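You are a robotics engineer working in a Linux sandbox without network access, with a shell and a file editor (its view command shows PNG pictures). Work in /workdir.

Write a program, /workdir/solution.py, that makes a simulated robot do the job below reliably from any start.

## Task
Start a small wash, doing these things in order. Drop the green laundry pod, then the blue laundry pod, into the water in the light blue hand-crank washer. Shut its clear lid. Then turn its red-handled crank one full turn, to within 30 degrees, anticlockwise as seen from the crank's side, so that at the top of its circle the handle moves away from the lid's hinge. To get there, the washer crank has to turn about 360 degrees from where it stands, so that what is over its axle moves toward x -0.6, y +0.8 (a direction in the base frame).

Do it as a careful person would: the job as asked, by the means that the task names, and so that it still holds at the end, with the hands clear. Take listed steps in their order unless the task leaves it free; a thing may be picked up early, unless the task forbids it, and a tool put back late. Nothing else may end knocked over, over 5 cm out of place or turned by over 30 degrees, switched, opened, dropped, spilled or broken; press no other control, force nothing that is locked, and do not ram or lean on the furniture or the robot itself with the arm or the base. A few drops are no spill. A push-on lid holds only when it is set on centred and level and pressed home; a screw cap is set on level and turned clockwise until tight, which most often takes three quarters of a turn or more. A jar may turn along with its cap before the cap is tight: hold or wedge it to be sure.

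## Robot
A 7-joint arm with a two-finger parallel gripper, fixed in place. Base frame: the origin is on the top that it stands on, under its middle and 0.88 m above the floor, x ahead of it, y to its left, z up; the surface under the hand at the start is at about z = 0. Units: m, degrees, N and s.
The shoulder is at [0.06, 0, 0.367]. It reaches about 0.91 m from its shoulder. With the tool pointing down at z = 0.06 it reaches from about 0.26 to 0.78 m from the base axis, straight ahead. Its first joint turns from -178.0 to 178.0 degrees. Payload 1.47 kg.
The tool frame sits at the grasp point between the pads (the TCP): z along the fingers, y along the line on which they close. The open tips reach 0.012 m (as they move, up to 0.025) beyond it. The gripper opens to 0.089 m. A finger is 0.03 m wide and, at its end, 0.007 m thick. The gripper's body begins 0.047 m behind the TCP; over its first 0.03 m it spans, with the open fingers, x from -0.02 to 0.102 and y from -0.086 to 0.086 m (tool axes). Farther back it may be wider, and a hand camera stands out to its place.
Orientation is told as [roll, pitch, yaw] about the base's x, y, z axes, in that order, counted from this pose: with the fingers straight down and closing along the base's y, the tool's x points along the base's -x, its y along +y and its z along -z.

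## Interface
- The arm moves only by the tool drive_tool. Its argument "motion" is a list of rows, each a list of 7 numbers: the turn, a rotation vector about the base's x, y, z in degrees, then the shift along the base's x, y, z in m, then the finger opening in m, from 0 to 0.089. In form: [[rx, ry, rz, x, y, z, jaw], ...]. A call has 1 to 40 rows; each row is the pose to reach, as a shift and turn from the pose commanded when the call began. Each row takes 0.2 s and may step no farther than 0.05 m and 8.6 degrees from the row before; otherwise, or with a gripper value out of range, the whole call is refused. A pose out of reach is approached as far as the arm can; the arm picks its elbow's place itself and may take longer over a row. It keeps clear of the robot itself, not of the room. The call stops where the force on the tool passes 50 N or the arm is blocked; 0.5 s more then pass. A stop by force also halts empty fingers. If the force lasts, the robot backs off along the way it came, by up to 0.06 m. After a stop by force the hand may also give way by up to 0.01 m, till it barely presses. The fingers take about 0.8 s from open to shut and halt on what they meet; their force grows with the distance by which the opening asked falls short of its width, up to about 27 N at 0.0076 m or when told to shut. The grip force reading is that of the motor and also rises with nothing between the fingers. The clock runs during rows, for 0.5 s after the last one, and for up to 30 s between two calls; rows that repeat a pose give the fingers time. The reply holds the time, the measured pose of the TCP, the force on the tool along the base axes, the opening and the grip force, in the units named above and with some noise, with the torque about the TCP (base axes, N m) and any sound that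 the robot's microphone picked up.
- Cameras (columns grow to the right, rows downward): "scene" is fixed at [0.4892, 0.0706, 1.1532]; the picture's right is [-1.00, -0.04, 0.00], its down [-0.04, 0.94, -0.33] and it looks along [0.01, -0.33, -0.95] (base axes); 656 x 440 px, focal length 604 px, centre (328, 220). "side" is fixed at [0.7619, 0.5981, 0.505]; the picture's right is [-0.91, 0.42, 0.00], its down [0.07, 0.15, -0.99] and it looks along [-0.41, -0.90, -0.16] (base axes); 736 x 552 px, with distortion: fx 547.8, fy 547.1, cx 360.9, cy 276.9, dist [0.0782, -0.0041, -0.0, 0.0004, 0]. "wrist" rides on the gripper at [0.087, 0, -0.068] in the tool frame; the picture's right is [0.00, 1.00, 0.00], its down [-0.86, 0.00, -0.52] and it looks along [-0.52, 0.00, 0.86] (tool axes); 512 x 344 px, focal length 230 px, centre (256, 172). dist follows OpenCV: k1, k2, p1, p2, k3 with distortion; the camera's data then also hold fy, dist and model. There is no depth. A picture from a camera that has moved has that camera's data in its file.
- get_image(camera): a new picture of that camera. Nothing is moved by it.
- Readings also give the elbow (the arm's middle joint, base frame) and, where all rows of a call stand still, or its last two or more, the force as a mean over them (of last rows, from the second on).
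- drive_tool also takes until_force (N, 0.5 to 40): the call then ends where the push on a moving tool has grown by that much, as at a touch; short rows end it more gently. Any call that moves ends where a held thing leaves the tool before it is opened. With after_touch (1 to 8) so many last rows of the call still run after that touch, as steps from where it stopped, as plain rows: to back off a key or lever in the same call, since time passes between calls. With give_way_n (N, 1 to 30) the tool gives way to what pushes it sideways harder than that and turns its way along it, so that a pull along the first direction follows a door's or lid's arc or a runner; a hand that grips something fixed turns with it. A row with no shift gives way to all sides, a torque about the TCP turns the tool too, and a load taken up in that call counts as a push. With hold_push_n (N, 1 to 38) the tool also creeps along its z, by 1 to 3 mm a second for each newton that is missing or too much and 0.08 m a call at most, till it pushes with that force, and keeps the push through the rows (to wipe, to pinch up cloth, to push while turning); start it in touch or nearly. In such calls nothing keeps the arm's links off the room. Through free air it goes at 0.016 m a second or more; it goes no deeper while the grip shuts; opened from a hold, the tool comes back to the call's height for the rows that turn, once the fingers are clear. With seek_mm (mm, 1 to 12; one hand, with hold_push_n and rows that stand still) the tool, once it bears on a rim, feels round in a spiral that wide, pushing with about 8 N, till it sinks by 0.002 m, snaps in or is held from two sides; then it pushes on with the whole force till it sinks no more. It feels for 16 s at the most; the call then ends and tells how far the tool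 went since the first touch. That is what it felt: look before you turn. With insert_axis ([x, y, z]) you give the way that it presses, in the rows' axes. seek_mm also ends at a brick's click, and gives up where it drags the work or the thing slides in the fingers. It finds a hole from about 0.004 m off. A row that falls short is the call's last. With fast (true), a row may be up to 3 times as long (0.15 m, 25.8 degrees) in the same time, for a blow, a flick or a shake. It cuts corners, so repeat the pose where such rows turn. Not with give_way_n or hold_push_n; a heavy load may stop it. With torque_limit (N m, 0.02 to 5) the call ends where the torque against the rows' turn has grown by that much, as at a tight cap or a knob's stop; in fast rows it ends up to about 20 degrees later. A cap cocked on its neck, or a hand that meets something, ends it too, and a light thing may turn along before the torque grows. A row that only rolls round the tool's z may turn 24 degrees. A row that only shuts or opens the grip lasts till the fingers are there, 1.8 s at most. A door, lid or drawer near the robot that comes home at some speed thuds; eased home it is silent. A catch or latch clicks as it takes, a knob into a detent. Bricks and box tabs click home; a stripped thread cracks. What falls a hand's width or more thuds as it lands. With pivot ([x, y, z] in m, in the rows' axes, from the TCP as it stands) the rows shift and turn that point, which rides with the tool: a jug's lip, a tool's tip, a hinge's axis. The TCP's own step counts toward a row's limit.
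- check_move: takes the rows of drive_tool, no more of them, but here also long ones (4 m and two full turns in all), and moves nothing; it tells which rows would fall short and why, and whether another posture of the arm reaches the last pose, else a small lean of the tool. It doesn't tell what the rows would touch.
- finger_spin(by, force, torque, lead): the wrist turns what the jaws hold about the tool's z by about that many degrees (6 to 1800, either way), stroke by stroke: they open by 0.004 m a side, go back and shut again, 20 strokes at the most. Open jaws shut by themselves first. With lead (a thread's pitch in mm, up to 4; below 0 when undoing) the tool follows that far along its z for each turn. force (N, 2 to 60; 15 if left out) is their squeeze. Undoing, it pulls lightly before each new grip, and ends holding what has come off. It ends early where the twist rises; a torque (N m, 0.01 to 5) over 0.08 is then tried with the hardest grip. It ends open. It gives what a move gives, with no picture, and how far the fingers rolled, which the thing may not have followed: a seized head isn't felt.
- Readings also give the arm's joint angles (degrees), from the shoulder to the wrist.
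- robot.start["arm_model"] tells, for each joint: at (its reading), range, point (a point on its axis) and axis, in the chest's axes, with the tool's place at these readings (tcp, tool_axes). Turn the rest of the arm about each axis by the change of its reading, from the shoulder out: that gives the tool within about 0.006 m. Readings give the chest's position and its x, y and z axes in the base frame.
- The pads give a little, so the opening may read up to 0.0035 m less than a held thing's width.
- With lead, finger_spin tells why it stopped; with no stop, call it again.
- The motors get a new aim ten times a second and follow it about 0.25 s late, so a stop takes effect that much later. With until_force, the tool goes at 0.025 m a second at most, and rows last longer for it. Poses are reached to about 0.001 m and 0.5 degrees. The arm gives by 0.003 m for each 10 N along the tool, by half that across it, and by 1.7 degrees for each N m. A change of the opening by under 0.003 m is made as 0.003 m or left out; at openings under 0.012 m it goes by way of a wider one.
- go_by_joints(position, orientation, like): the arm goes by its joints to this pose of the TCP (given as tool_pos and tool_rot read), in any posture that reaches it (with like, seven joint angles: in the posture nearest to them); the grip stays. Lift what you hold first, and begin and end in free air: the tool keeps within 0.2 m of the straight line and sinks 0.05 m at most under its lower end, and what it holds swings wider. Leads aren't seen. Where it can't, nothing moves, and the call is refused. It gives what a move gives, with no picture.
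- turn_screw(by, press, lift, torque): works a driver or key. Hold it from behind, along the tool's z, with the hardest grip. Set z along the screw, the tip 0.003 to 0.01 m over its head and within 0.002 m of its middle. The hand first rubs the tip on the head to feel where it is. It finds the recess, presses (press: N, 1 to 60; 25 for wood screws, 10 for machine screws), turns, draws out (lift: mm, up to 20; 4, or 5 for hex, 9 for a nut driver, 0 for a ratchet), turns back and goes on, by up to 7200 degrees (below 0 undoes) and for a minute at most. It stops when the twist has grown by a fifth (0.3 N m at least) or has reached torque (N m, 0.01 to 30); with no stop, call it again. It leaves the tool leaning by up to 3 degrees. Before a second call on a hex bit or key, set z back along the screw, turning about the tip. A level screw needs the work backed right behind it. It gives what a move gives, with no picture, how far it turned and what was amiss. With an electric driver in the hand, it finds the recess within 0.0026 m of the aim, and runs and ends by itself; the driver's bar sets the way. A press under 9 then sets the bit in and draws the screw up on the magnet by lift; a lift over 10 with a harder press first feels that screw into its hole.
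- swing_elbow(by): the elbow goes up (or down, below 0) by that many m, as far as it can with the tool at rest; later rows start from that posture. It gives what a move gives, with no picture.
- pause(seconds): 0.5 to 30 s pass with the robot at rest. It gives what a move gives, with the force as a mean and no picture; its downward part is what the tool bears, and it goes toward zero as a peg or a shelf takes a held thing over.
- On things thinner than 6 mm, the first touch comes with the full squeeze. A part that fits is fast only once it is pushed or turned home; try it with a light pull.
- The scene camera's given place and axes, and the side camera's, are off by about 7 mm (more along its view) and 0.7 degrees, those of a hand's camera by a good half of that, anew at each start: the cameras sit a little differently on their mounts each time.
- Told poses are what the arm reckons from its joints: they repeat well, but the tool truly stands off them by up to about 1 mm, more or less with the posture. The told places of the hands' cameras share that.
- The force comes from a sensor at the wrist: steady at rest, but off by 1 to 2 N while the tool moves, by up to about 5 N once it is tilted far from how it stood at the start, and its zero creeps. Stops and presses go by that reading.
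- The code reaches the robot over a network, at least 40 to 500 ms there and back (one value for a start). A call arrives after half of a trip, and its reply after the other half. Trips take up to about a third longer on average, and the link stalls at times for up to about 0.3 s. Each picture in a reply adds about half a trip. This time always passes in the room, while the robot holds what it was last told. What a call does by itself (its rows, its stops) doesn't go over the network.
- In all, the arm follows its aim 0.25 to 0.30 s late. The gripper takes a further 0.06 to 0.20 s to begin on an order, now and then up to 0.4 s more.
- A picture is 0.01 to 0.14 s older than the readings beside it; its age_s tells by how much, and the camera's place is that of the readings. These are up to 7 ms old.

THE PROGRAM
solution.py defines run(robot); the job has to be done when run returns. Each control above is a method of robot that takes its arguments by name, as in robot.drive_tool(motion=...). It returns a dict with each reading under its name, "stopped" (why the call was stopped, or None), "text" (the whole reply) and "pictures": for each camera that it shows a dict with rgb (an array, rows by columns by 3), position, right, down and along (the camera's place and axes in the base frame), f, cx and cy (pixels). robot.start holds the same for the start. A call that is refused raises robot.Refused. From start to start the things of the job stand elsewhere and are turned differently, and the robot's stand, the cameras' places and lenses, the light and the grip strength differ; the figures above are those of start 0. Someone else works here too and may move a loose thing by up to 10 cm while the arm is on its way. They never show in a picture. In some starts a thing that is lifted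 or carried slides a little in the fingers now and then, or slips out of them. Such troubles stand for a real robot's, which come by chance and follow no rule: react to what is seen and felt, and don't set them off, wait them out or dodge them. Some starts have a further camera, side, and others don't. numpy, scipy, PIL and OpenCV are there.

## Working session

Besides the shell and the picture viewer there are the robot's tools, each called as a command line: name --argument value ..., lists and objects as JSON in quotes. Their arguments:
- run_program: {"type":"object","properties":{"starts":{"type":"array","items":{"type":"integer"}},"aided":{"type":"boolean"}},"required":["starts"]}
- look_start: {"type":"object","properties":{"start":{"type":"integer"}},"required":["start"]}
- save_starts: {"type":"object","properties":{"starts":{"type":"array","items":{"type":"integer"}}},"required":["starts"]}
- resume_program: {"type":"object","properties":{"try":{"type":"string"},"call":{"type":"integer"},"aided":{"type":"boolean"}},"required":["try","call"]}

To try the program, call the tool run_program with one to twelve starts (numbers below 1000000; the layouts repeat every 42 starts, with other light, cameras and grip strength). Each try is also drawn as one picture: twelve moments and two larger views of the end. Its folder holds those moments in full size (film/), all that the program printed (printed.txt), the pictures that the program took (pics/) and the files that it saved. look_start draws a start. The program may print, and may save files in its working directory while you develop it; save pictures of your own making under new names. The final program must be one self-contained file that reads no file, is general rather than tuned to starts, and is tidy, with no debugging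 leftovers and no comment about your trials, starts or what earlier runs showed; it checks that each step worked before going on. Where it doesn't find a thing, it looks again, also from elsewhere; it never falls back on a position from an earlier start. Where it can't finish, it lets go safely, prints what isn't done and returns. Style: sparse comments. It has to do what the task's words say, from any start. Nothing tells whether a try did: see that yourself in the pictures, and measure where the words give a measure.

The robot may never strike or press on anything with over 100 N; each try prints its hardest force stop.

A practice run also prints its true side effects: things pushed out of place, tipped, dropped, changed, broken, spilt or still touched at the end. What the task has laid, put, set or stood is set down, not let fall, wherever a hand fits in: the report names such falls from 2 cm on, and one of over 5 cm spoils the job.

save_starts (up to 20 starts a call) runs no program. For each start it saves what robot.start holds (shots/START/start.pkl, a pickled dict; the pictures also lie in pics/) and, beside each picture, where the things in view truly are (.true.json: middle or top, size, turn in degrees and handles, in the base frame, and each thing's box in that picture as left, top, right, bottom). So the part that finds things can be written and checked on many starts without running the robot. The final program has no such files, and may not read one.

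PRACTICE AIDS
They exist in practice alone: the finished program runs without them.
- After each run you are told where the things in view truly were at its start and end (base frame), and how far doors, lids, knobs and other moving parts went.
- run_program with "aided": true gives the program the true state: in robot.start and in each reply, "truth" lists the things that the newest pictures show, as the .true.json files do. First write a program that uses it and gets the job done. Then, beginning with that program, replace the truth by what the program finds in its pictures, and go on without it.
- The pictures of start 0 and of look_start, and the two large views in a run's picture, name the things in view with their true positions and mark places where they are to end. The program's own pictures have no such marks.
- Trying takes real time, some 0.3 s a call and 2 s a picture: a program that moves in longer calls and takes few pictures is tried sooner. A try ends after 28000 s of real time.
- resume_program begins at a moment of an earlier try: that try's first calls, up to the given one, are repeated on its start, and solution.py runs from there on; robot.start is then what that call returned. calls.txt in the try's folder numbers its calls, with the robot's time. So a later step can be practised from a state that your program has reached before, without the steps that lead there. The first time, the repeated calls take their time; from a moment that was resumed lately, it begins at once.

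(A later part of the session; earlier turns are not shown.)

```bash
cd /workdir; ls dev dev/parts; cat dev/parts/1_arm.py
```

```text
dev:
a.png
bg1.png
bg2.png
build.sh
carve.py
carve2.py
common.py
explib.py
feas.py
gen1.py
kin.py
m_scene0.png
m_scene1.png
m_scene2.png
m_scene3.png
m_side.png
masks.pkl
model0.py
null.py
null2.py
o2.py
ortho.py
parts
sol.py
summ.py
wov.py

dev/parts:
1_arm.py
2_world.py
3_plan.py
"""Start a small wash: green pod, blue pod, shut the lid, one turn of the crank."""
import cv2
import numpy as np
from scipy.optimize import least_squares
from scipy.spatial.transform import Rotation

DEG = np.pi / 180
EX, EY, EZ = np.eye(3)
TOOL_DOWN = np.diag([-1.0, 1.0, -1.0])


class Trouble(Exception):
    """A step could not be done."""


def turn(axis, angle):
    angle = np.asarray(angle, float)
    flat = Rotation.from_rotvec(angle.reshape(-1, 1) * axis).as_matrix()
    return flat.reshape(angle.shape + (3, 3))


def lean(x, y):
    return Rotation.from_rotvec(np.stack([x, y, 0 * x], -1)).as_matrix()


def apply(rot, vec):
    return (rot @ np.asarray(vec)[..., None])[..., 0]


def unit(vec):
    return vec / np.linalg.norm(vec, axis=-1, keepdims=True)


def wrap(angle, period=2 * np.pi):
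    return (angle + period / 2) % period - period / 2


def stack(*columns):
    return np.stack(np.broadcast_arrays(*columns), -1)


class Placement:
    """A frame that stands on the counter, given in the base frame."""

    def __init__(self, x, y, yaw):
        self.origin = np.array([x, y, 0.0])
        self.yaw = yaw
        self.rot = turn(EZ, yaw)

    def to_base(self, points):
        return np.asarray(points) @ self.rot.T + self.origin

    def to_local(self, points):
        return (np.asarray(points) - self.origin) @ self.rot


# ---------------------------------------------------------------- kinematics

SHOULDER = np.array([0.06, 0.0, 0.367])
LINKS = [(SHOULDER, 0), ((0, 0, 0), -1), ((0, -0.293, 0), 1), ((0.0525, 0, 0), 1),
         ((0.0775, -0.3425, 0), 1), ((0, 0, 0), 1), ((0.076, 0.097, 0), -1)]
FLANGE_TO_TCP = 0.15
Q_LOW = np.array([-170, -75, -110, 4, -170, -88, -168]) * DEG
Q_HIGH = np.array([170, 112, 110, 148, 170, 170, 168]) * DEG


def from_reading(angles):
    q = np.array(angles, float)
    q[3] = 180 - q[3]
    return q * DEG


def to_reading(q):
    angles = q / DEG
    angles[3] = 180 - angles[3]
    return angles.tolist()


def chain(q):
    """Axes and origins of the seven links and the tool, for rows of joint angles."""
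    n = len(q)
    rots, origins = np.empty((n, 8, 3, 3)), np.empty((n, 8, 3))
    x, y, z = (np.tile(axis, (n, 1)) for axis in (EX, EY, EZ))
    at = np.zeros((n, 3))
    cos, sin = np.cos(q)[..., None], np.sin(q)[..., None]
    for i, (offset, twist) in enumerate(LINKS):
        at = at + offset[0] * x + offset[1] * y + offset[2] * z
        if twist:
            y, z = twist * z, -twist * y
        x, y = cos[:, i] * x + sin[:, i] * y, cos[:, i] * y - sin[:, i] * x
        rots[:, i, :, 0], rots[:, i, :, 1], rots[:, i, :, 2], origins[:, i] = x, y, z, at
    rots[:, 7], origins[:, 7] = rots[:, 6], at + FLANGE_TO_TCP * z
    return rots, origins


def tool_pose(q):
    rots, origins = chain(np.atleast_2d(q))
    return (origins[:, 7], rots[:, 7]) if np.ndim(q) == 2 else (origins[0, 7], rots[0, 7])


def solve(q, pos, rot, steps):
    """Least-motion inverse kinematics, as the robot does it; gives the angles and the miss."""
    for step in range(steps + 1):
        rots, origins = chain(q)
        spin = 0.5 * np.cross(rots[:, 7], rot, axis=1).sum(2)
        shift = pos - origins[:, 7]
        if step == steps:
            break
        axes = rots[:, :7, :, 2]
        jac = np.concatenate([np.cross(axes, origins[:, 7:] - origins[:, :7]), axes], 2)
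        gram = jac.transpose(0, 2, 1) @ jac + 2e-4 * np.eye(6)
        move = (jac @ np.linalg.solve(gram, np.concatenate([shift, spin], 1)[..., None]))[..., 0]
        move *= 0.4 / np.maximum(0.4, np.abs(move).max(1, keepdims=True))
        q = np.clip(q + move, Q_LOW, Q_HIGH)
    askew = np.linalg.norm(rot - rots[:, 7], axis=(1, 2))
    return q, np.linalg.norm(shift, axis=1) + 0.1 * askew


def track(q, pos, rot, key=0):
    """Postures along tool paths (N, K, ...), followed both ways from the pose `key`."""
    path, miss = np.empty(pos.shape[:2] + (7,)), np.empty(pos.shape[:2])
    path[:, key], miss[:, key] = solve(q, pos[:, key], rot[:, key], 14)
    for k in [*range(key + 1, pos.shape[1]), *range(key - 1, -1, -1)]:
        before = path[:, k - 1 if k > key else k + 1]
        path[:, k], miss[:, k] = solve(before, pos[:, k], rot[:, k], 3)
    return path, miss.max(1)
```

```bash
cd /workdir; cat dev/parts/2_world.py; cat dev/parts/3_plan.py
```

```text
# ---------------------------------------------------------------- shapes and clearance

ARM, HAND, PAD = range(3)
WANTED_GAP = np.array([0.022, 0.012, 0.007])

# Link (-1 is the base, 7 the tool), two ends, radius, number of spheres.
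CAPSULES = [
    (-1, (0.06, 0, 0.12), (0.06, 0, 0.24), 0.052, 3),
    (0, (0, 0, -0.07), (0, 0, 0), 0.051, 2),
    (0, (0, -0.02, 0), (0, 0.03, 0), 0.053, 2),
    (1, (0, 0, 0.08), (0, -0.11, 0.075), 0.054, 3),
    (1, (0, -0.12, 0.03), (0, -0.19, 0), 0.051, 2),
    (2, (0, 0, -0.08), (0.035, 0, -0.03), 0.049, 2),
    (2, (0.0525, 0.025, 0), (0.0525, -0.025, 0), 0.052, 2),
    (3, (0, 0, 0.078), (0.0775, -0.085, 0.072), 0.053, 4),
    (3, (0.0775, -0.09, 0.03), (0.0775, -0.1, 0), 0.047, 2),
    (3, (0.0775, -0.135, 0), (0.0775, -0.17, 0), 0.044, 2),
    (4, (0, 0.01, -0.14), (0, 0.035, -0.1), 0.044, 2),
    (4, (0, 0.055, -0.065), (0, 0.06, 0), 0.043, 3),
    (5, (0, 0, -0.025), (0, 0, 0.03), 0.045, 2),
    (5, (0.038, 0, 0.012), (0.076, 0, 0), 0.049, 2),
    (5, (0.076, 0.03, 0), (0.076, 0.06, 0), 0.046, 2),
    (7, (0, 0, -0.16), (0, 0, -0.16), 0.047, 1),
    (7, (0.005, -0.048, -0.16), (0.005, -0.048, -0.16), 0.014, 1),
    (7, (0, -0.015, -0.125), (0, 0.015, -0.125), 0.04, 2),
    (7, (0, -0.026, -0.092), (0, 0.026, -0.092), 0.032, 3),
    (7, (0, -0.036, -0.066), (0, 0.036, -0.066), 0.023, 4),
    (7, (-0.044, -0.009, -0.089), (-0.044, 0.009, -0.089), 0.016, 2),
    (7, (-0.044, -0.009, -0.111), (-0.044, 0.009, -0.111), 0.016, 2),
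    (7, (0.048, 0, -0.114), (0.068, 0, -0.099), 0.011, 2),
    (7, (0.093, 0, -0.078), (0.093, 0, -0.078), 0.022, 1)]
BALLS = [(link, centre, radius) for link, a, b, radius, count in CAPSULES
         for centre in np.linspace(a, b, count)]
BALL_LINK = np.array([ball[0] for ball in BALLS])
BALL_CENTRE = np.array([ball[1] for ball in BALLS])
FINGER_RADII = [0.012, 0.014, 0.015, 0.011, 0.011, 0.01, 0.01, 0.006, 0.006, 0.006]
FINGER_KINDS = [HAND] * 3 + [PAD] * 7
RADIUS = np.array([ball[2] for ball in BALLS] + FINGER_RADII * 2)
LINK = np.r_[BALL_LINK, [7] * 2 * len(FINGER_RADII)]
KIND = np.r_[np.where(BALL_LINK == 7, HAND, ARM), FINGER_KINDS * 2]
SELF_PAIRS = np.nonzero(((LINK[:, None] >= 5) & (LINK <= 2) & (RADIUS[:, None] > 0.0105))
                        | ((LINK[:, None] == 4) & (LINK <= 1))
                        | ((LINK[:, None] == 7) & (LINK >= 3) & (LINK <= 4) & (RADIUS[:, None] > 0.0105)))

# The robot's own stand, in the base frame. Boxes are two corners, posts are x, y, radius, top.
STAND_BOXES = [((-0.17, -0.131, 0.066), (0.146, 0.212, 0.101)),
               ((-0.21, 0.08, 0.86), (-0.01, 0.26, 1.05)),
               ((-0.03, -0.03, 0.1), (0.02, 0.03, 0.15))]
STAND_POSTS = [(-0.115, 0.17, 0.035, 1.0), (0.0, 0.0, 0.105, 0.07), (0.06, 0.0, 0.064, 0.11)]

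# The workplace in its own frame: x along the wall from the sink, y out from the wall.
COUNTER_LENGTH, COUNTER_DEPTH = 1.75, 0.62
SHELF_DEPTH, SHELF_TOP = 0.26, 0.59
ROOM_BOXES = [((-2, -1, -1), (3, 0, 3)),
              ((COUNTER_LENGTH, -1, -1), (3, 3, 3)),
              ((-2, -1, 0.567), (3, SHELF_DEPTH, SHELF_TOP)),
              ((-2, -1, 0.915), (3, SHELF_DEPTH, 1.3)),
              ((-2, -1, SHELF_TOP), (0.505, 0.225, 0.92)),
              ((1.025, -1, SHELF_TOP), (3, 0.225, 0.69)),
              ((1.28, -1, SHELF_TOP), (3, 0.225, 0.92)),
              ((0.75, -1, 0.535), (0.77, 0.22, 0.57)),
              ((0.75, -1, 0.41), (0.77, 0.03, 0.92)),
              ((0.75, -1, 0.885), (0.77, 0.22, 0.92)),
              ((-0.5, -1, -1), (0.0, 0.3, 0.57)),
              ((1.235, 0.11, -1), (1.345, 0.29, 0.04)),
              ((1.28, 0.19, -1), (1.4, 0.27, 0.1)),
              ((1.39, 0.35, -1), (1.58, 0.465, 0.085)),
              ((0.57, 0.13, 0.2), (0.59, 0.2, 0.238)),
              ((0.11, 0.44, -1), (0.21, 0.54, 0.035))]
ROOM_POSTS = [(0.58, 0.141, 0.047, 0.17), (0.58, 0.141, 0.02, 0.238), (0.32, 0.15, 0.062, 0.16),
              (0.385, 0.19, 0.025, 0.15), (0.17, 0.1, 0.04, 0.24), (1.5, 0.25, 0.158, 0.35)]

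# The washer in its own frame: x along the crank's axle, y toward the lid's hinge.
RIM_RADIUS, RIM_TOP, WATER_LEVEL = 0.109, 0.216, 0.105
HINGE = np.array([0.0, 0.12, 0.216])
LID_RADIUS, LID_FACE, LID_OPEN, KNOB_OUT = 0.11, 0.005, 75 * DEG, 0.171
AXLE_HEIGHT, CRANK_THROW = 0.15, 0.075
HANDLE_FROM, HANDLE_TO, HANDLE_RADIUS = 0.148, 0.215, 0.011
WASHER_BOXES = [((-0.127, -0.107, -1), (0.127, 0.107, 0.013)),
                ((0.098, -0.031, -1), (0.129, 0.031, 0.198)),
                ((0.12, -0.016, 0.134), (0.145, 0.016, 0.166)),
                ((-0.026, 0.104, 0.19), (0.026, 0.13, 0.224))]

POD_WIDTH, POD_HEIGHT = 0.031, 0.017


def finger_reach(jaw):
    """How far the finger tips reach past the TCP."""
    return np.sqrt(0.055 ** 2 - (jaw / 2 - 0.0085) ** 2) - 0.03


def finger_balls(jaw):
    half, tip = jaw / 2, finger_reach(jaw)
    swing = np.arcsin((half - 0.0085) / 0.055) + 26 * DEG
    one = np.stack([stack(0, 0.035 + 0.046 * np.sin(swing), 0.046 * np.cos(swing) - 0.091),
                    stack(0, half + 0.025, tip - 0.061), stack(0, half + 0.012, tip - 0.046),
                    stack(-0.006, half + 0.008, tip - 0.031), stack(0.006, half + 0.008, tip - 0.031),
                    stack(-0.007, half + 0.005, tip - 0.017), stack(0.007, half + 0.005, tip - 0.017),
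                    *(stack(x, half + 0.0035, tip - 0.0055) for x in (-0.01, 0, 0.01))], 1)
    return np.concatenate([one, one * [1, -1, 1]], 1)


def robot_balls(q, jaw):
    rots, origins = chain(q)
    parts = [np.broadcast_to(BALL_CENTRE[BALL_LINK < 0], (len(q), (BALL_LINK < 0).sum(), 3))]
    for link in np.unique(BALL_LINK[BALL_LINK >= 0]):
        parts.append(BALL_CENTRE[BALL_LINK == link] @ rots[:, link].transpose(0, 2, 1) + origins[:, link, None])
    fingers = finger_balls(np.broadcast_to(jaw, len(q)))
    parts.append(fingers @ rots[:, 7].transpose(0, 2, 1) + origins[:, 7, None])
    return np.concatenate(parts, 1)


def outside(*overs):
    """Signed distance from how far a point lies beyond each pair of a solid's faces."""
    deepest, square = overs[0], np.maximum(overs[0], 0) ** 2
    for over in overs[1:]:
        deepest, square = np.maximum(deepest, over), square + np.maximum(over, 0) ** 2
    return np.sqrt(square) + np.minimum(deepest, 0)


def split(points):
    return np.ascontiguousarray(np.moveaxis(points, -1, 0), np.float32)


def distance_to_solids(points, boxes=(), posts=()):
    x, y, z = xyz = split(points)
    nearest = np.full(x.shape, 9, np.float32)
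    for low, high in boxes:
        np.minimum(nearest, outside(*(np.maximum(a - v, v - b) for v, a, b in zip(xyz, low, high))), nearest)
    for px, py, radius, top in posts:
        np.minimum(nearest, outside(np.sqrt((x - px) ** 2 + (y - py) ** 2) - radius, z - top), nearest)
    return nearest


def distance_to_lid(points, lowest, highest):
    """Distance to all that the lid and its knob sweep between two angles."""
    x, y, z = split(points - HINGE)
    angle = np.clip(np.arctan2(z, -y), lowest, highest).astype(np.float32)
    cos, sin = np.cos(angle), np.sin(angle)
    out, up = z * sin - y * cos, y * sin + z * cos
    disc = outside(np.sqrt(x * x + (out - 0.12) ** 2) - LID_RADIUS, np.abs(up - 0.002) - 0.003)
    knob = outside(np.sqrt(x * x + (out - KNOB_OUT) ** 2) - 0.016, np.abs(up - 0.016) - 0.015)
    return disc, knob


def distance_to_crank(points, angle):
    x, y, z = split(points - AXLE_HEIGHT * EZ)
    cos, sin = np.float32(np.cos(angle)), np.float32(np.sin(angle))
    out, across = z * cos - y * sin, y * cos + z * sin
    arm = outside(np.abs(x - 0.14) - 0.007, np.abs(across) - 0.011, np.abs(out - CRANK_THROW / 2) - 0.049)
    handle = outside(np.sqrt(across ** 2 + (out - CRANK_THROW) ** 2) - HANDLE_RADIUS,
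                     np.maximum(HANDLE_FROM - x, x - HANDLE_TO))
    return arm, handle


def handle_point(x, angle):
    return stack(x, -CRANK_THROW * np.sin(angle), AXLE_HEIGHT + CRANK_THROW * np.cos(angle))


class World:
    """What is known of the surroundings."""

    def __init__(self):
        self.room = None
        self.washer = None
        self.washer_doubt = 0.025
        self.lid = (LID_OPEN - 3 * DEG, LID_OPEN + 3 * DEG)
        self.crank = 0.0
        self.pods = {}

    def clearances(self, q, jaw, lid=None, crank=None, touching=()):
        """Each posture's gap to each kind of thing, as a share of the gap wanted."""
        balls = robot_balls(q, jaw)
        pads, shares = KIND == PAD, {}

        def note(name, distance, doubt, among):
            if name in touching:
                among = among & ~pads
            shares[name] = ((distance - RADIUS) / (WANTED_GAP[KIND] + doubt))[:, among].min(1)

        moving = LINK >= 1
        note('counter', balls[..., 2], 0.0, moving)
        note('stand', distance_to_solids(balls, STAND_BOXES, STAND_POSTS), 0.0, moving)
        a, b = SELF_PAIRS
        apart = np.sqrt(sum((v[:, a] - v[:, b]) ** 2 for v in split(balls)))
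        shares['self'] = (apart - RADIUS[a] - RADIUS[b]).min(1) / 0.018
        if self.room is not None:
            note('room', distance_to_solids(self.room.to_local(balls), ROOM_BOXES, ROOM_POSTS), 0.014, moving)
        for colour, pod in self.pods.items():
            post = (float(pod.origin[0]), float(pod.origin[1]), 0.021, POD_HEIGHT)
            note(colour, distance_to_solids(balls, posts=[post]), 0.0, moving)
        if self.washer is None:
            beyond = np.linalg.norm(balls[..., :2] - SHOULDER[:2], axis=-1)
            note('washer', outside(0.17 - beyond, balls[..., 2] - 0.44), 0.0, moving)
            return shares
        local, doubt = self.washer.to_local(balls), self.washer_doubt
        wall = outside(np.abs(np.hypot(local[..., 0], local[..., 1]) - (RIM_RADIUS - 0.005)) - 0.005,
                       local[..., 2] - RIM_TOP)
        body = distance_to_solids(local, WASHER_BOXES, [(0.0, 0.0, 0.1, WATER_LEVEL + 0.02)])
        disc, knob = distance_to_lid(local, *(self.lid if lid is None else lid))
        arm, handle = distance_to_crank(local, self.crank if crank is None else crank)
        note('washer', np.minimum(np.minimum(wall, body), arm), doubt, moving)
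        note('lid', disc, doubt, moving)
        note('knob', knob, doubt, moving)
        note('handle', handle, doubt, moving)
        return shares

    def clearance(self, q, jaw, **state):
        return np.min(list(self.clearances(q, jaw, **state).values()), 0)


# ---------------------------------------------------------------- planning

CAMERA_AT = np.array([0.087, 0.0, -0.068])
CAMERA_AXES = np.array([[0, 1, 0], [-0.856, 0, -0.517], [-0.517, 0, 0.856]]).T
WIDE, POD_GAP, POD_RELEASE, HANDLE_GAP = 0.089, 0.06, 0.055, 0.05
LEAST_CLEARANCE = 0.3


class Manoeuvre:
    """A family of tool paths. `paths(x)` gives positions, axes and a cost for rows of free choices."""
    key = 0
    whole = ()
    touching = ()
    jaw = WIDE

    def state(self):
        return {}

    def judge(self, world, postures):
        """Clearance of posture paths (N, K, 7)."""
        n, k = postures.shape[:2]

        def spread(values):
            return np.tile(np.broadcast_to(values, k), n)

        state = self.state()
        if 'lid' in state:
            state['lid'] = [spread(angle)[:, None] for angle in state['lid']]
        if 'crank' in state:
            state['crank'] = spread(state['crank'])[:, None]
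        shares = world.clearance(postures.reshape(-1, 7), spread(self.jaw), touching=self.touching, **state)
        return shares.reshape(n, k).min(1)


class Look(Manoeuvre):
    """Points the wrist camera at a place from about a given side."""

    def __init__(self, target, distance, jaw, unlike=None):
        self.target, self.distance, self.jaw, self.unlike = target, distance, jaw, unlike
        self.low = np.array([-np.pi, -45 * DEG, -45 * DEG, 0.8 * distance, 0.0])
        self.high = np.array([np.pi, 45 * DEG, 45 * DEG, 1.4 * distance, 18 * DEG])

    def paths(self, x):
        yaw, lean_x, lean_y, distance, raised = x.T
        sight = lean(lean_x, lean_y) @ turn(EZ, yaw) @ np.diag([1.0, -1.0, -1.0])
        rot = sight @ turn(EX, -raised) @ CAMERA_AXES.T
        pos = self.target - sight[:, :, 2] * distance[:, None] - rot @ CAMERA_AT
        cost = 0.6 * (lean_x ** 2 + lean_y ** 2) + 0.6 * np.abs(distance / self.distance - 1)
        cost += 0.5 * np.abs(raised - 12 * DEG)
        if self.unlike is not None:
            cost += 0.6 * np.maximum(rot[:, :, 1] @ self.unlike[:, 1] + 0.3, 0)
        return pos[:, None], rot[:, None], cost

    def judge(self, world, postures):
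        return super().judge(world, postures) / 1.3


class Pick(Manoeuvre):
    """Comes in along the fingers and ends round a pod, pads at two of its sides."""
    back = np.array([0.085, 0.055, 0.025, 0.0, 0.0])
    key = 3
    whole = (0,)
    jaw = np.array([POD_GAP] * 4 + [POD_WIDTH])
    low = np.array([0, -20, -22, -65, -0.4 / DEG]) * DEG
    high = np.array([4 / DEG, 20, 22, 65, 0.6 / DEG]) * DEG

    def __init__(self, colour, pod):
        self.pod, self.touching = pod, (colour, 'counter')

    def paths(self, x):
        side, skew, roll, pitch, rise = x.T
        rot = turn(EZ, self.pod.yaw + np.floor(side) * 90 * DEG + skew) @ turn(EX, roll) @ turn(EY, pitch) @ TOOL_DOWN
        dip = -rot[:, 2]
        lowest = [finger_reach(jaw) * dip[:, 2] + 0.015 * np.abs(dip[:, 0]) + (jaw / 2 + 0.007) * np.abs(dip[:, 1])
                  for jaw in (POD_GAP, POD_WIDTH)]
        bite = stack(0.011 * np.clip(dip[:, 0] / 0.6, -1, 1), 0, finger_reach(POD_WIDTH) - 0.006)
        pos = self.pod.origin - apply(rot, bite)
        pos[:, 2] = np.maximum(*lowest) + 0.003
        away = unit(np.maximum(rise, 0)[:, None] * EZ - rot[:, :, 2])
        cost = 0.45 * pitch ** 2 + 3 * roll ** 2 + 2.5 * skew ** 2 + 0.2 * np.maximum(rise, 0)
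        return pos[:, None] + away[:, None] * self.back[:, None], np.repeat(rot[:, None], len(self.back), 1), cost


class Drop(Manoeuvre):
    """Lowers a held pod into the tub's mouth."""
    back = np.array([0.1, 0.065, 0.03, 0.0])
    key = 3
    jaw = POD_RELEASE + 0.005
    low = np.array([-np.pi, -50 * DEG, -50 * DEG, -0.035, -0.045, 0.165])
    high = np.array([np.pi, 50 * DEG, 50 * DEG, 0.035, 0.02, 0.23])

    def __init__(self, washer):
        self.washer = washer

    def paths(self, x):
        yaw, lean_x, lean_y = x.T[:3]
        rot = lean(lean_x, lean_y) @ turn(EZ, yaw) @ TOOL_DOWN
        pos = self.washer.to_base(x[:, 3:]) - 0.017 * rot[:, :, 2]
        away = unit(EZ - rot[:, :, 2])
        cost = 0.3 * (lean_x ** 2 + lean_y ** 2) + 4 * (x[:, 5] - self.low[5]) + 50 * (x[:, 3] ** 2 + x[:, 4] ** 2)
        return pos[:, None] + away[:, None] * self.back[:, None], np.repeat(rot[:, None], len(self.back), 1), cost

    def judge(self, world, postures):
        return super().judge(world, postures) / 1.4


class PushLid(Manoeuvre):
    """Follows the lid's outer face with the shut finger tips from one angle down to another."""
    jaw = 0.0
    touching = ('lid',)
    low = np.array([-np.pi, -100 * DEG, -100 * DEG, -np.pi, 0.03, 0.0])
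    high = np.array([np.pi, 100 * DEG, 100 * DEG, np.pi, 0.09, 1.0])

    def __init__(self, washer, start, end):
        self.washer = washer
        arc = np.linspace(start, end, 2 + int((start - end) / (9 * DEG)))
        self.angles = np.r_[start, start, arc]
        self.above = np.r_[0.05, 0.025, 0 * arc]
        self.key = 2
        self.pressing = end == 0
        if self.pressing:
            self.touching = ('lid', 'washer')

    def state(self):
        return {'lid': (0.0, self.angles)}

    def paths(self, x):
        yaw, lean_x, lean_y, bearing, off_centre, follow = x.T
        side, out = off_centre * np.sin(bearing), 0.12 + off_centre * np.cos(bearing)
        face = turn(EX, -self.angles)
        along = turn(EX, follow[:, None] * (self.angles[-1] - self.angles))
        rot = along @ (lean(lean_x, lean_y) @ turn(EZ, yaw) @ TOOL_DOWN)[:, None]
        facing = np.einsum('ki,nkij->nkj', face[:, :, 2], rot)
        proud = LID_FACE + self.above + 0.015 * np.abs(facing[..., 0]) + 0.007 * np.abs(facing[..., 1])
        tip = HINGE + apply(face, stack(side[:, None], -out[:, None], proud))
        pos = tip - finger_reach(0.0) * rot[..., 2]
        cost = 4 * np.maximum(0.19 - out, 0) + 30 * np.maximum(0.11 - out, 0) + 0.05 * follow
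        cost += 3 * np.maximum(facing[..., 2].max(1), 0) + (0.5 if self.pressing else 0.15) * (1 + facing[:, -1, 2])
        return self.washer.to_base(pos), self.washer.rot @ rot, cost


class TurnCrank(Manoeuvre):
    """Takes the handle between the pads and carries it round its circle."""
    back = np.array([0.075, 0.045, 0.02])
    key = 3
    whole = (0,)
    touching = ('handle',)
    low = np.array([0, -110 * DEG, -35 * DEG, 0.178, -0.004] + [-50 * DEG] * 4)
    high = np.array([2, 110 * DEG, 90 * DEG, 0.205, 0.014] + [50 * DEG] * 4)
    plain = (5, 6, 7, 8)

    def __init__(self, washer, start, end, step=20 * DEG):
        self.washer = washer
        arc = np.linspace(start, end, 1 + int(np.ceil((end - start) / step - 1e-6)))
        self.angles = np.r_[[start] * 3, arc, [end] * 3]
        self.backs = np.r_[self.back, 0 * arc, self.back[::-1]]
        self.jaw = np.where((self.backs > 0) | (self.angles == start) | (self.angles == end),
                            HANDLE_GAP, 2 * HANDLE_RADIUS)

    def state(self):
        return {'crank': self.angles}

    def paths(self, x):
        flip, roll, tilt, grip_x, depth, roll_a, roll_b, tilt_a, tilt_b = x.T[..., None]
        across, down = np.sin(self.angles), (1 - np.cos(self.angles)) / 2
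        rot = (turn(EX, roll + roll_a * across + roll_b * down) @ turn(EY, tilt + tilt_a * across + tilt_b * down)
               @ turn(EZ, np.pi * np.floor(flip)) @ TOOL_DOWN)
        pos = handle_point(grip_x, self.angles) - rot[..., 2] * (depth + self.backs)[..., None]
        cost = 0.08 * roll ** 2 + 0.05 * tilt ** 2 + 6 * np.abs(grip_x - 0.19) + 12 * np.abs(depth - 0.005)
        cost += 0.2 * np.hypot(roll_a, roll_b) + 0.9 * np.hypot(tilt_a, tilt_b)
        return self.washer.to_base(pos), self.washer.rot @ rot, cost[:, 0]


class Plan:
    """One path of a manoeuvre, with the postures that the arm will take."""

    def __init__(self, choice, pos, rot, postures, clearance):
        self.choice, self.pos, self.rot, self.postures, self.clearance = choice, pos, rot, postures, clearance


class Planner:
    def __init__(self, world):
        self.world = world
        self.rng = np.random.default_rng(0)
        samples = self.rng.uniform(Q_LOW, Q_HIGH, (60000, 7))
        samples[:, 2] *= self.rng.uniform(0.2, 1, len(samples))
        pos, rot = tool_pose(samples)
        useful = (pos[:, 2] > -0.05) & (pos[:, 2] < 0.7) & (rot[:, 2, 2] < 0.4)
        self.seeds = samples[useful]
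        self.seed_marks = self.marks(pos[useful], rot[useful])

    @staticmethod
    def marks(pos, rot):
        return np.c_[pos * 4, rot[:, :, 2], 0.6 * rot[:, :, 0]].astype(np.float32)

    def seeds_for(self, pos, rot):
        apart = (self.seed_marks ** 2).sum(1) - 2 * self.marks(pos, rot) @ self.seed_marks.T
        nearest = np.argpartition(apart, 4, axis=1)[:, :4]
        return self.seeds[nearest[np.arange(len(pos)), self.rng.integers(0, 4, len(pos))]]

    def rate(self, move, choices, q, now):
        """Follows each choice from its seed posture; gives postures, clearances and scores."""
        pos, rot, cost = move.paths(choices)
        if q is None:
            q = self.seeds_for(pos[:, move.key], rot[:, move.key])
        postures, miss = track(q, pos, rot, move.key)
        clearance = -10 - 100 * miss
        near = miss < 0.03
        if near.any():
            clearance[near] = move.judge(self.world, postures[near])
        clearance = np.where(miss > 0.0008, np.minimum(clearance, 0) - 100 * miss, clearance)
        room_left = np.minimum(postures - Q_LOW, Q_HIGH - postures).min((1, 2))
        stride = np.abs(np.diff(postures, axis=1)).max((1, 2), initial=0)
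        cost = cost + 1.5 * np.maximum(12 * DEG - room_left, 0) + 1.5 * np.maximum(stride - 16 * DEG, 0)
        cost += 0.3 * np.maximum(np.abs(postures[..., 2]).max(1) - 50 * DEG, 0)
        cost += 0.012 * np.abs(postures[:, 0] - now).sum(1)
        score = np.minimum(clearance, 1.3) + 1.5 * np.minimum(clearance - 0.8, 0) - cost
        return postures, clearance, score

    def search(self, move, now, effort=1):
        """Evolves choices and postures; gives the best few plans that differ in posture."""
        span, count, kept = move.high - move.low, 500 * effort, 40
        choices = self.rng.uniform(move.low, move.high, (count, len(span)))
        choices[:count * 2 // 3, list(getattr(move, 'plain', ()))] = 0
        postures, clearance, score = self.rate(move, choices, None, now)
        for generation in range(8 + 6 * effort):
            best = self.varied(postures[:, move.key], score, kept)
            choices, postures, clearance, score = choices[best], postures[best], clearance[best], score[best]
            if generation >= 5 and clearance[0] > 1.2:
                break
            parents = (self.rng.uniform(0, 1, 160 * effort) ** 2 * len(best)).astype(int)
            size = 10 ** self.rng.uniform(-1.9, -0.7, (len(parents), 1))
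            change = self.rng.normal(size=(len(parents), len(span))) * span * size
            change *= self.rng.uniform(size=change.shape) < 0.6
            change[:, list(move.whole)] = 0
            young = np.clip(choices[parents] + change, move.low, move.high)
            q = postures[parents, move.key] + self.rng.normal(size=(len(parents), 7)) * 2.5 * size
            rated = self.rate(move, young, np.clip(q, Q_LOW, Q_HIGH), now)
            choices, postures, clearance, score = (
                np.concatenate(pair) for pair in zip((choices, postures, clearance, score), (young, *rated)))
        best = self.varied(postures[:, move.key], score, 5, per_group=1)
        pos, rot, _ = move.paths(choices[best])
        plans = [Plan(choices[i], pos[k], rot[k], postures[i], clearance[i]) for k, i in enumerate(best)]
        if plans[0].clearance < 0.6 and effort < 3:
            return max(plans, self.search(move, now, 3), key=lambda found: found[0].clearance)
        return plans

    @staticmethod
    def varied(q, score, count, per_group=5):
        chosen = []
        for i in np.argsort(-score):
            if (np.abs(q[chosen] - q[i]).max(1, initial=0) < 35 * DEG).sum() < per_group:
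                chosen.append(i)
                if len(chosen) == count:
                    break
        return chosen

    def transit(self, start, goal, jaw):
        """Waypoints in joint space from one posture to another, or None."""
        ends = self.world.clearance(np.array([start, goal]), jaw)
        for wanted, tries in ((1.6, 120), (1.1, 300), (0.7, 900)):
            def free(q):
                from_ends = np.linalg.norm(q[:, None] - [start, goal], axis=2)
                needed = np.minimum(wanted, (ends - 0.08 + 2.5 * np.maximum(from_ends - 0.08, 0)).min(1))
                return self.world.clearance(q, jaw) >= needed

            way = self.connect(start, goal, free, tries)
            if way is not None:
                return self.shorten(way, free)
        return None

    @staticmethod
    def line(a, b):
        return np.linspace(a, b, 2 + int(np.linalg.norm((b - a) * [1, 1, 0.8, 0.8, 0.4, 0.4, 0.2]) / (2 * DEG)))

    def connect(self, start, goal, free, tries):
        if free(self.line(start, goal)).all():
            return [start, goal]
        trees = [([start], [None]), ([goal], [None])]

        def grow(tree, target):
            nodes, parents = tree
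            parent = int(np.argmin(np.linalg.norm(np.array(nodes) - target, axis=1)))
            line = self.line(nodes[parent], target)
            good = free(line)
            reached = len(line) - 1 if good.all() else int(np.argmin(good)) - 2
            if reached < 1:
                return False, False
            for k in [*range(12, reached, 12), reached]:
                nodes.append(line[k])
                parents.append(parent)
                parent = len(nodes) - 1
            return True, good.all()

        def branch(tree):
            nodes, parents = tree
            at, way = len(nodes) - 1, []
            while at is not None:
                way.append(nodes[at])
                at = parents[at]
            return way

        for attempt in range(tries):
            one, other = trees[attempt % 2], trees[1 - attempt % 2]
            share = self.rng.uniform()
            target = share * start + (1 - share) * goal + self.rng.normal(size=7) * self.rng.uniform(0.2, 1.1)
            if grow(one, np.clip(target, Q_LOW, Q_HIGH))[0] and grow(other, one[0][-1])[1]:
                return branch(trees[0])[::-1] + branch(trees[1])[1:]
        return None

    def shorten(self, way, free):
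        for _ in range(3):
            if len(way) == 2:
                break
            dense = np.concatenate([np.linspace(a, b, 5)[:-1] for a, b in zip(way, way[1:])] + [way[-1:]])
            way, at = [dense[0]], 0
            while at < len(dense) - 1:
                reach = range(len(dense) - 1, at + 1, -max(1, (len(dense) - at) // 14))
                at = next((k for k in reach if free(self.line(dense[at], dense[k])).all()), at + 1)
                way.append(dense[at])
        return way
```

```bash
cd /workdir; cat dev/feas.py dev/common.py dev/build.sh dev/kin.py dev/explib.py; cat dev/rooms.json
```

```text
import sys,time;sys.path.insert(0,'/workdir')
from common import *
import importlib.util
def lib():
    src=''.join(open(f).read() for f in sorted(glob.glob('/workdir/dev/parts/[0-9]*.py')))
    open('/workdir/dev/sol.py','w').write(src);import sol;return sol
S=lib()
ROOM=json.load(open('/workdir/dev/rooms.json')) if os.path.exists('/workdir/dev/rooms.json') else {}
def trueroom(s,T):
    p=roompose(T)
    if p is None:
        if str(s%42) not in ROOM: return None
        return S.Placement(*ROOM[str(s%42)])
    a=np.radians(p[0]);o=p[1]+S.turn(S.EZ,a)[:2,:2]@[-0.37,-0.5];return S.Placement(o[0],o[1],a)
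def truewasher(T):
    C=T['washer crank'];L=T['hand-crank washer lid'];d=np.array(C['pivot'][:2])-L['pivot'][:2]
    y=np.arctan2(d[1],d[0])+np.arctan2(0.1204,0.135);c=np.array(C['pivot'][:2])-0.135*np.array([np.cos(y),np.sin(y)])
    return S.Placement(c[0],c[1],y)
def why(w,m,p):
    k=len(p.postures);st=m.state()
    if 'lid' in st: st['lid']=[np.broadcast_to(a,k)[:,None] for a in st['lid']]
    if 'crank' in st: st['crank']=st['crank'][:,None]
    c=w.clearances(p.postures,np.broadcast_to(m.jaw,k),touching=m.touching,**st)
    return {n:round(float(v.min()),2) for n,v in c.items() if v.min()<1}
if __name__=='__main__':
    for s in ([int(a) for a in sys.argv[1:]] or starts()):
        d,T=load(s);w=S.World();w.room=trueroom(s,T) or S.Placement(-.37,-.5,0);w.washer=truewasher(T);w.washer_doubt=0.002
        if s in (17,27,33) and trueroom(s,T) is None: continue
        w.pods={str(i):S.Placement(*p['centre'][:2],np.radians(p['yaw'])) for i,p in enumerate(T['pods'])}
        P=S.Planner(w);q=S.from_reading(d['joint angles']);t0=time.time();out=f'{s} start {w.clearance(q[None],.089)[0]:.1f}'
        for name,m in [('p0',S.Pick('0',w.pods['0'])),('p1',S.Pick('1',w.pods['1'])),('drop',S.Drop(w.washer)),('nudge',S.PushLid(w.washer,S.LID_OPEN,45*S.DEG)),('press',S.PushLid(w.washer,8*S.DEG,0)),('crank',S.TurnCrank(w.washer,0,2*np.pi))]:
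            if name=='drop': w.pods={}
            if name=='press': w.lid=(0,0)
            p=P.search(m,q)[0];out+=f' {name} {p.clearance:.1f}'
            if p.clearance<0.8: out+=f' {why(w,m,p)} {(p.choice).round(2)}'
        print(out,'t %.0f'%(time.time()-t0),flush=True)
import pickle,json,glob,os,numpy as np,cv2
def starts():
    return [s for s in sorted(int(os.path.basename(p)) for p in glob.glob('/workdir/shots/*')) if os.path.exists(f'/workdir/shots/{s}/start.pkl')]
def load(s):
    d=pickle.load(open(f'/workdir/shots/{s}/start.pkl','rb'))
    T={}
    pods=[]
    others=[]
    for f in glob.glob(f'/workdir/shots/{s}/pics/*.true.json'):
        for t in json.load(open(f))['things']:
            if t['name']=='laundry pod':
                if t['centre'] not in [p['centre'] for p in pods]: pods.append(t)
            elif t['name'] in('hand-crank washer','hand-crank washer lid','washer crank'): T[t['name']]=t
            elif t['centre'] not in [p['centre'] for p in others]: others.append(t)
    T['pods']=pods;T['others']=others
    return d,T
def montage(ims,cols,scale=1.0,labels=None):
    ims=[cv2.resize(i,None,fx=scale,fy=scale,interpolation=cv2.INTER_AREA if scale<1 else cv2.INTER_CUBIC) for i in ims]
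    h=max(i.shape[0] for i in ims);w=max(i.shape[1] for i in ims)
    rows=(len(ims)+cols-1)//cols
    M=np.zeros((rows*h,cols*w,3),np.uint8)
    for k,i in enumerate(ims):
        r,c=divmod(k,cols);M[r*h:r*h+i.shape[0],c*w:c*w+i.shape[1]]=i
        if labels: cv2.putText(M,str(labels[k]),(c*w+4,r*h+18),cv2.FONT_HERSHEY_SIMPLEX,0.6,(255,0,0),2)
    return M
def save(p,rgb): cv2.imwrite(p,rgb[...,::-1])
def roompose(T):
    "room frame = base frame of start 0; returns (angle, offset) with base = R(angle) room + offset"
    ref={'dryer sheet box':([0.722,-0.305],-179),'floor cleaner bottle':([0.09,-0.309],172),'salt block':([0.864,-0.313],-177)}
    for o in T['others']:
        if o['name'] in ref:
            p,y=ref[o['name']];d=(o['yaw']-y+180)%360-180;a=round(d/45)*45
            if abs(d-a)>1.5: continue
            c,s=np.cos(np.radians(a)),np.sin(np.radians(a))
            return a,np.array(o['centre'][:2])-np.array([[c,-s],[s,c]])@p
#!/bin/sh
cat /workdir/dev/parts/[0-9]*.py > /workdir/solution.py
for f in "$@"; do cat $f >> /workdir/solution.py; done
import numpy as np
from scipy.spatial.transform import Rotation as Rot
def T(p=(0,0,0),rx=0):
    M=np.eye(4);c,s=np.cos(np.radians(rx)),np.sin(np.radians(rx))
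    M[:3,:3]=np.round([[1,0,0],[0,c,-s],[0,s,c]],9);M[:3,3]=p;return M
LINKS=[T((0.06,0,0.367)),T(rx=-90),T((0,-0.293,0),90),T((0.0525,0,0),90),T((0.0775,-0.3425,0),90),T(rx=90),T((0.076,0.097,0),-90)]
TOOL=np.eye(4);TOOL[2,3]=0.15
def fk(q):
    M=np.eye(4);out=[]
    q=np.array(q,float);q[3]=180-q[3]
    for L,a in zip(LINKS,np.radians(q)):
        Z=np.eye(4);Z[:2,:2]=[[np.cos(a),-np.sin(a)],[np.sin(a),np.cos(a)]]
        M=M@L@Z;out.append(M)
    out.append(M@TOOL)
    return out
R0=np.diag([-1.,1,-1])
def rot(rpy): return Rot.from_euler('xyz',rpy,degrees=True).as_matrix()@R0
def proj(cam,P):
    P=np.asarray(P,float)-cam['position']
    z=P@cam['along'];x=P@cam['right']/z;y=P@cam['down']/z
    if cam.get('dist') is not None:
        k1,k2,p1,p2,k3=cam['dist'];r=x*x+y*y;g=1+k1*r+k2*r*r+k3*r**3
        x,y=x*g+2*p1*x*y+p2*(r+2*x*x),y*g+p1*(r+2*y*y)+2*p2*x*y
    return np.stack([cam['cx']+cam['f']*x,cam['cy']+cam.get('fy',cam['f'])*y],-1),z
def jac(q):
    F=fk(q);p=F[-1][:3,3]
    J=np.array([np.r_[np.cross(f[:3,2],p-f[:3,3]),f[:3,2]] for f in F[:7]]).T
    J[:,3]*=-1
    return J
import pickle
def ik(p,R,q):
    q=np.array(q,float)
    for i in range(200):
        M=fk(q)[-1];e=np.r_[p-M[:3,3],Rot.from_matrix(R@M[:3,:3].T).as_rotvec()]
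        if np.abs(e).max()<1e-5: break
        J=jac(q);d=J.T@np.linalg.solve(J@J.T+1e-4*np.eye(6),e);q+=np.degrees(d*min(1,0.2/np.abs(d).max()))
        q=np.clip(q,[-172,-114,-172,0,-172,-92,-172],[172,116,172,178,172,175,172])
    return q
def frame(z,x):
    z=np.array(z,float);z/=np.linalg.norm(z);x=np.array(x,float);x-=z*(x@z);x/=np.linalg.norm(x)
    return np.c_[x,np.cross(z,x),z]
class A:
    def __init__(s,robot):
        s.robot=robot;s.r=robot.start;s.jaw=0.089;s.T=robot.start['truth'];s.pics=[]
    def thing(s,n): return [t for t in s.r.get('truth',s.T) if t['name']==n]
    def show(s,tag):
        r=s.r;print(tag,r['t'],r['stopped'],r['tool_pos'],r['tool_rot'],'F',r['wrist_force'],r['ft_torque'],r['opening'],r['grip_force'],r['joint angles'],[t['now'] for t in r.get('truth',[]) if 'now' in t],[l for l in r['text'].split('\n') if 'sound' in l or 'hear' in l])
    def joints(s,p,R,like):
        q=ik(p,R,like)
        s.r=s.robot.go_by_joints(position=list(map(float,p)),orientation=Rot.from_matrix(R@R0).as_euler('xyz',degrees=True).tolist(),like=q.tolist());s.p,s.R=np.array(p),R;s.show('go')
    def path(s,poses,tag='mv',jaw=None,**kw):
        if jaw is not None: s.jaw=jaw
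        rows=[[*Rot.from_matrix(R@s.R.T).as_rotvec(degrees=True),*(p-s.p),s.jaw] for p,R in poses]
        s.r=s.robot.drive_tool(motion=np.array(rows).tolist(),**kw)
        if s.r['stopped']: s.p,s.R=np.array(s.r['tool_pos']),rot(s.r['tool_rot'])
        else: s.p,s.R=poses[-1]
        s.show(tag)
    def line(s,p,R=None,step=0.02,**kw):
        R=s.R if R is None else R;p=np.array(p,float);v=Rot.from_matrix(R@s.R.T).as_rotvec()
        n=int(max(1,np.ceil(np.linalg.norm(p-s.p)/step),np.ceil(np.degrees(np.linalg.norm(v))/6)))
        s.path([(s.p+(p-s.p)*t,Rot.from_rotvec(v*t).as_matrix()@s.R) for t in np.arange(1,n+1)/n],**kw)
    def pic(s,c='wrist'):
        r=s.robot.get_image(camera=c);s.pics.append((c,r['pictures'][c],s.r['joint angles'],r.get('truth')));return rcat: dev/rooms.json: No such file or directory
```

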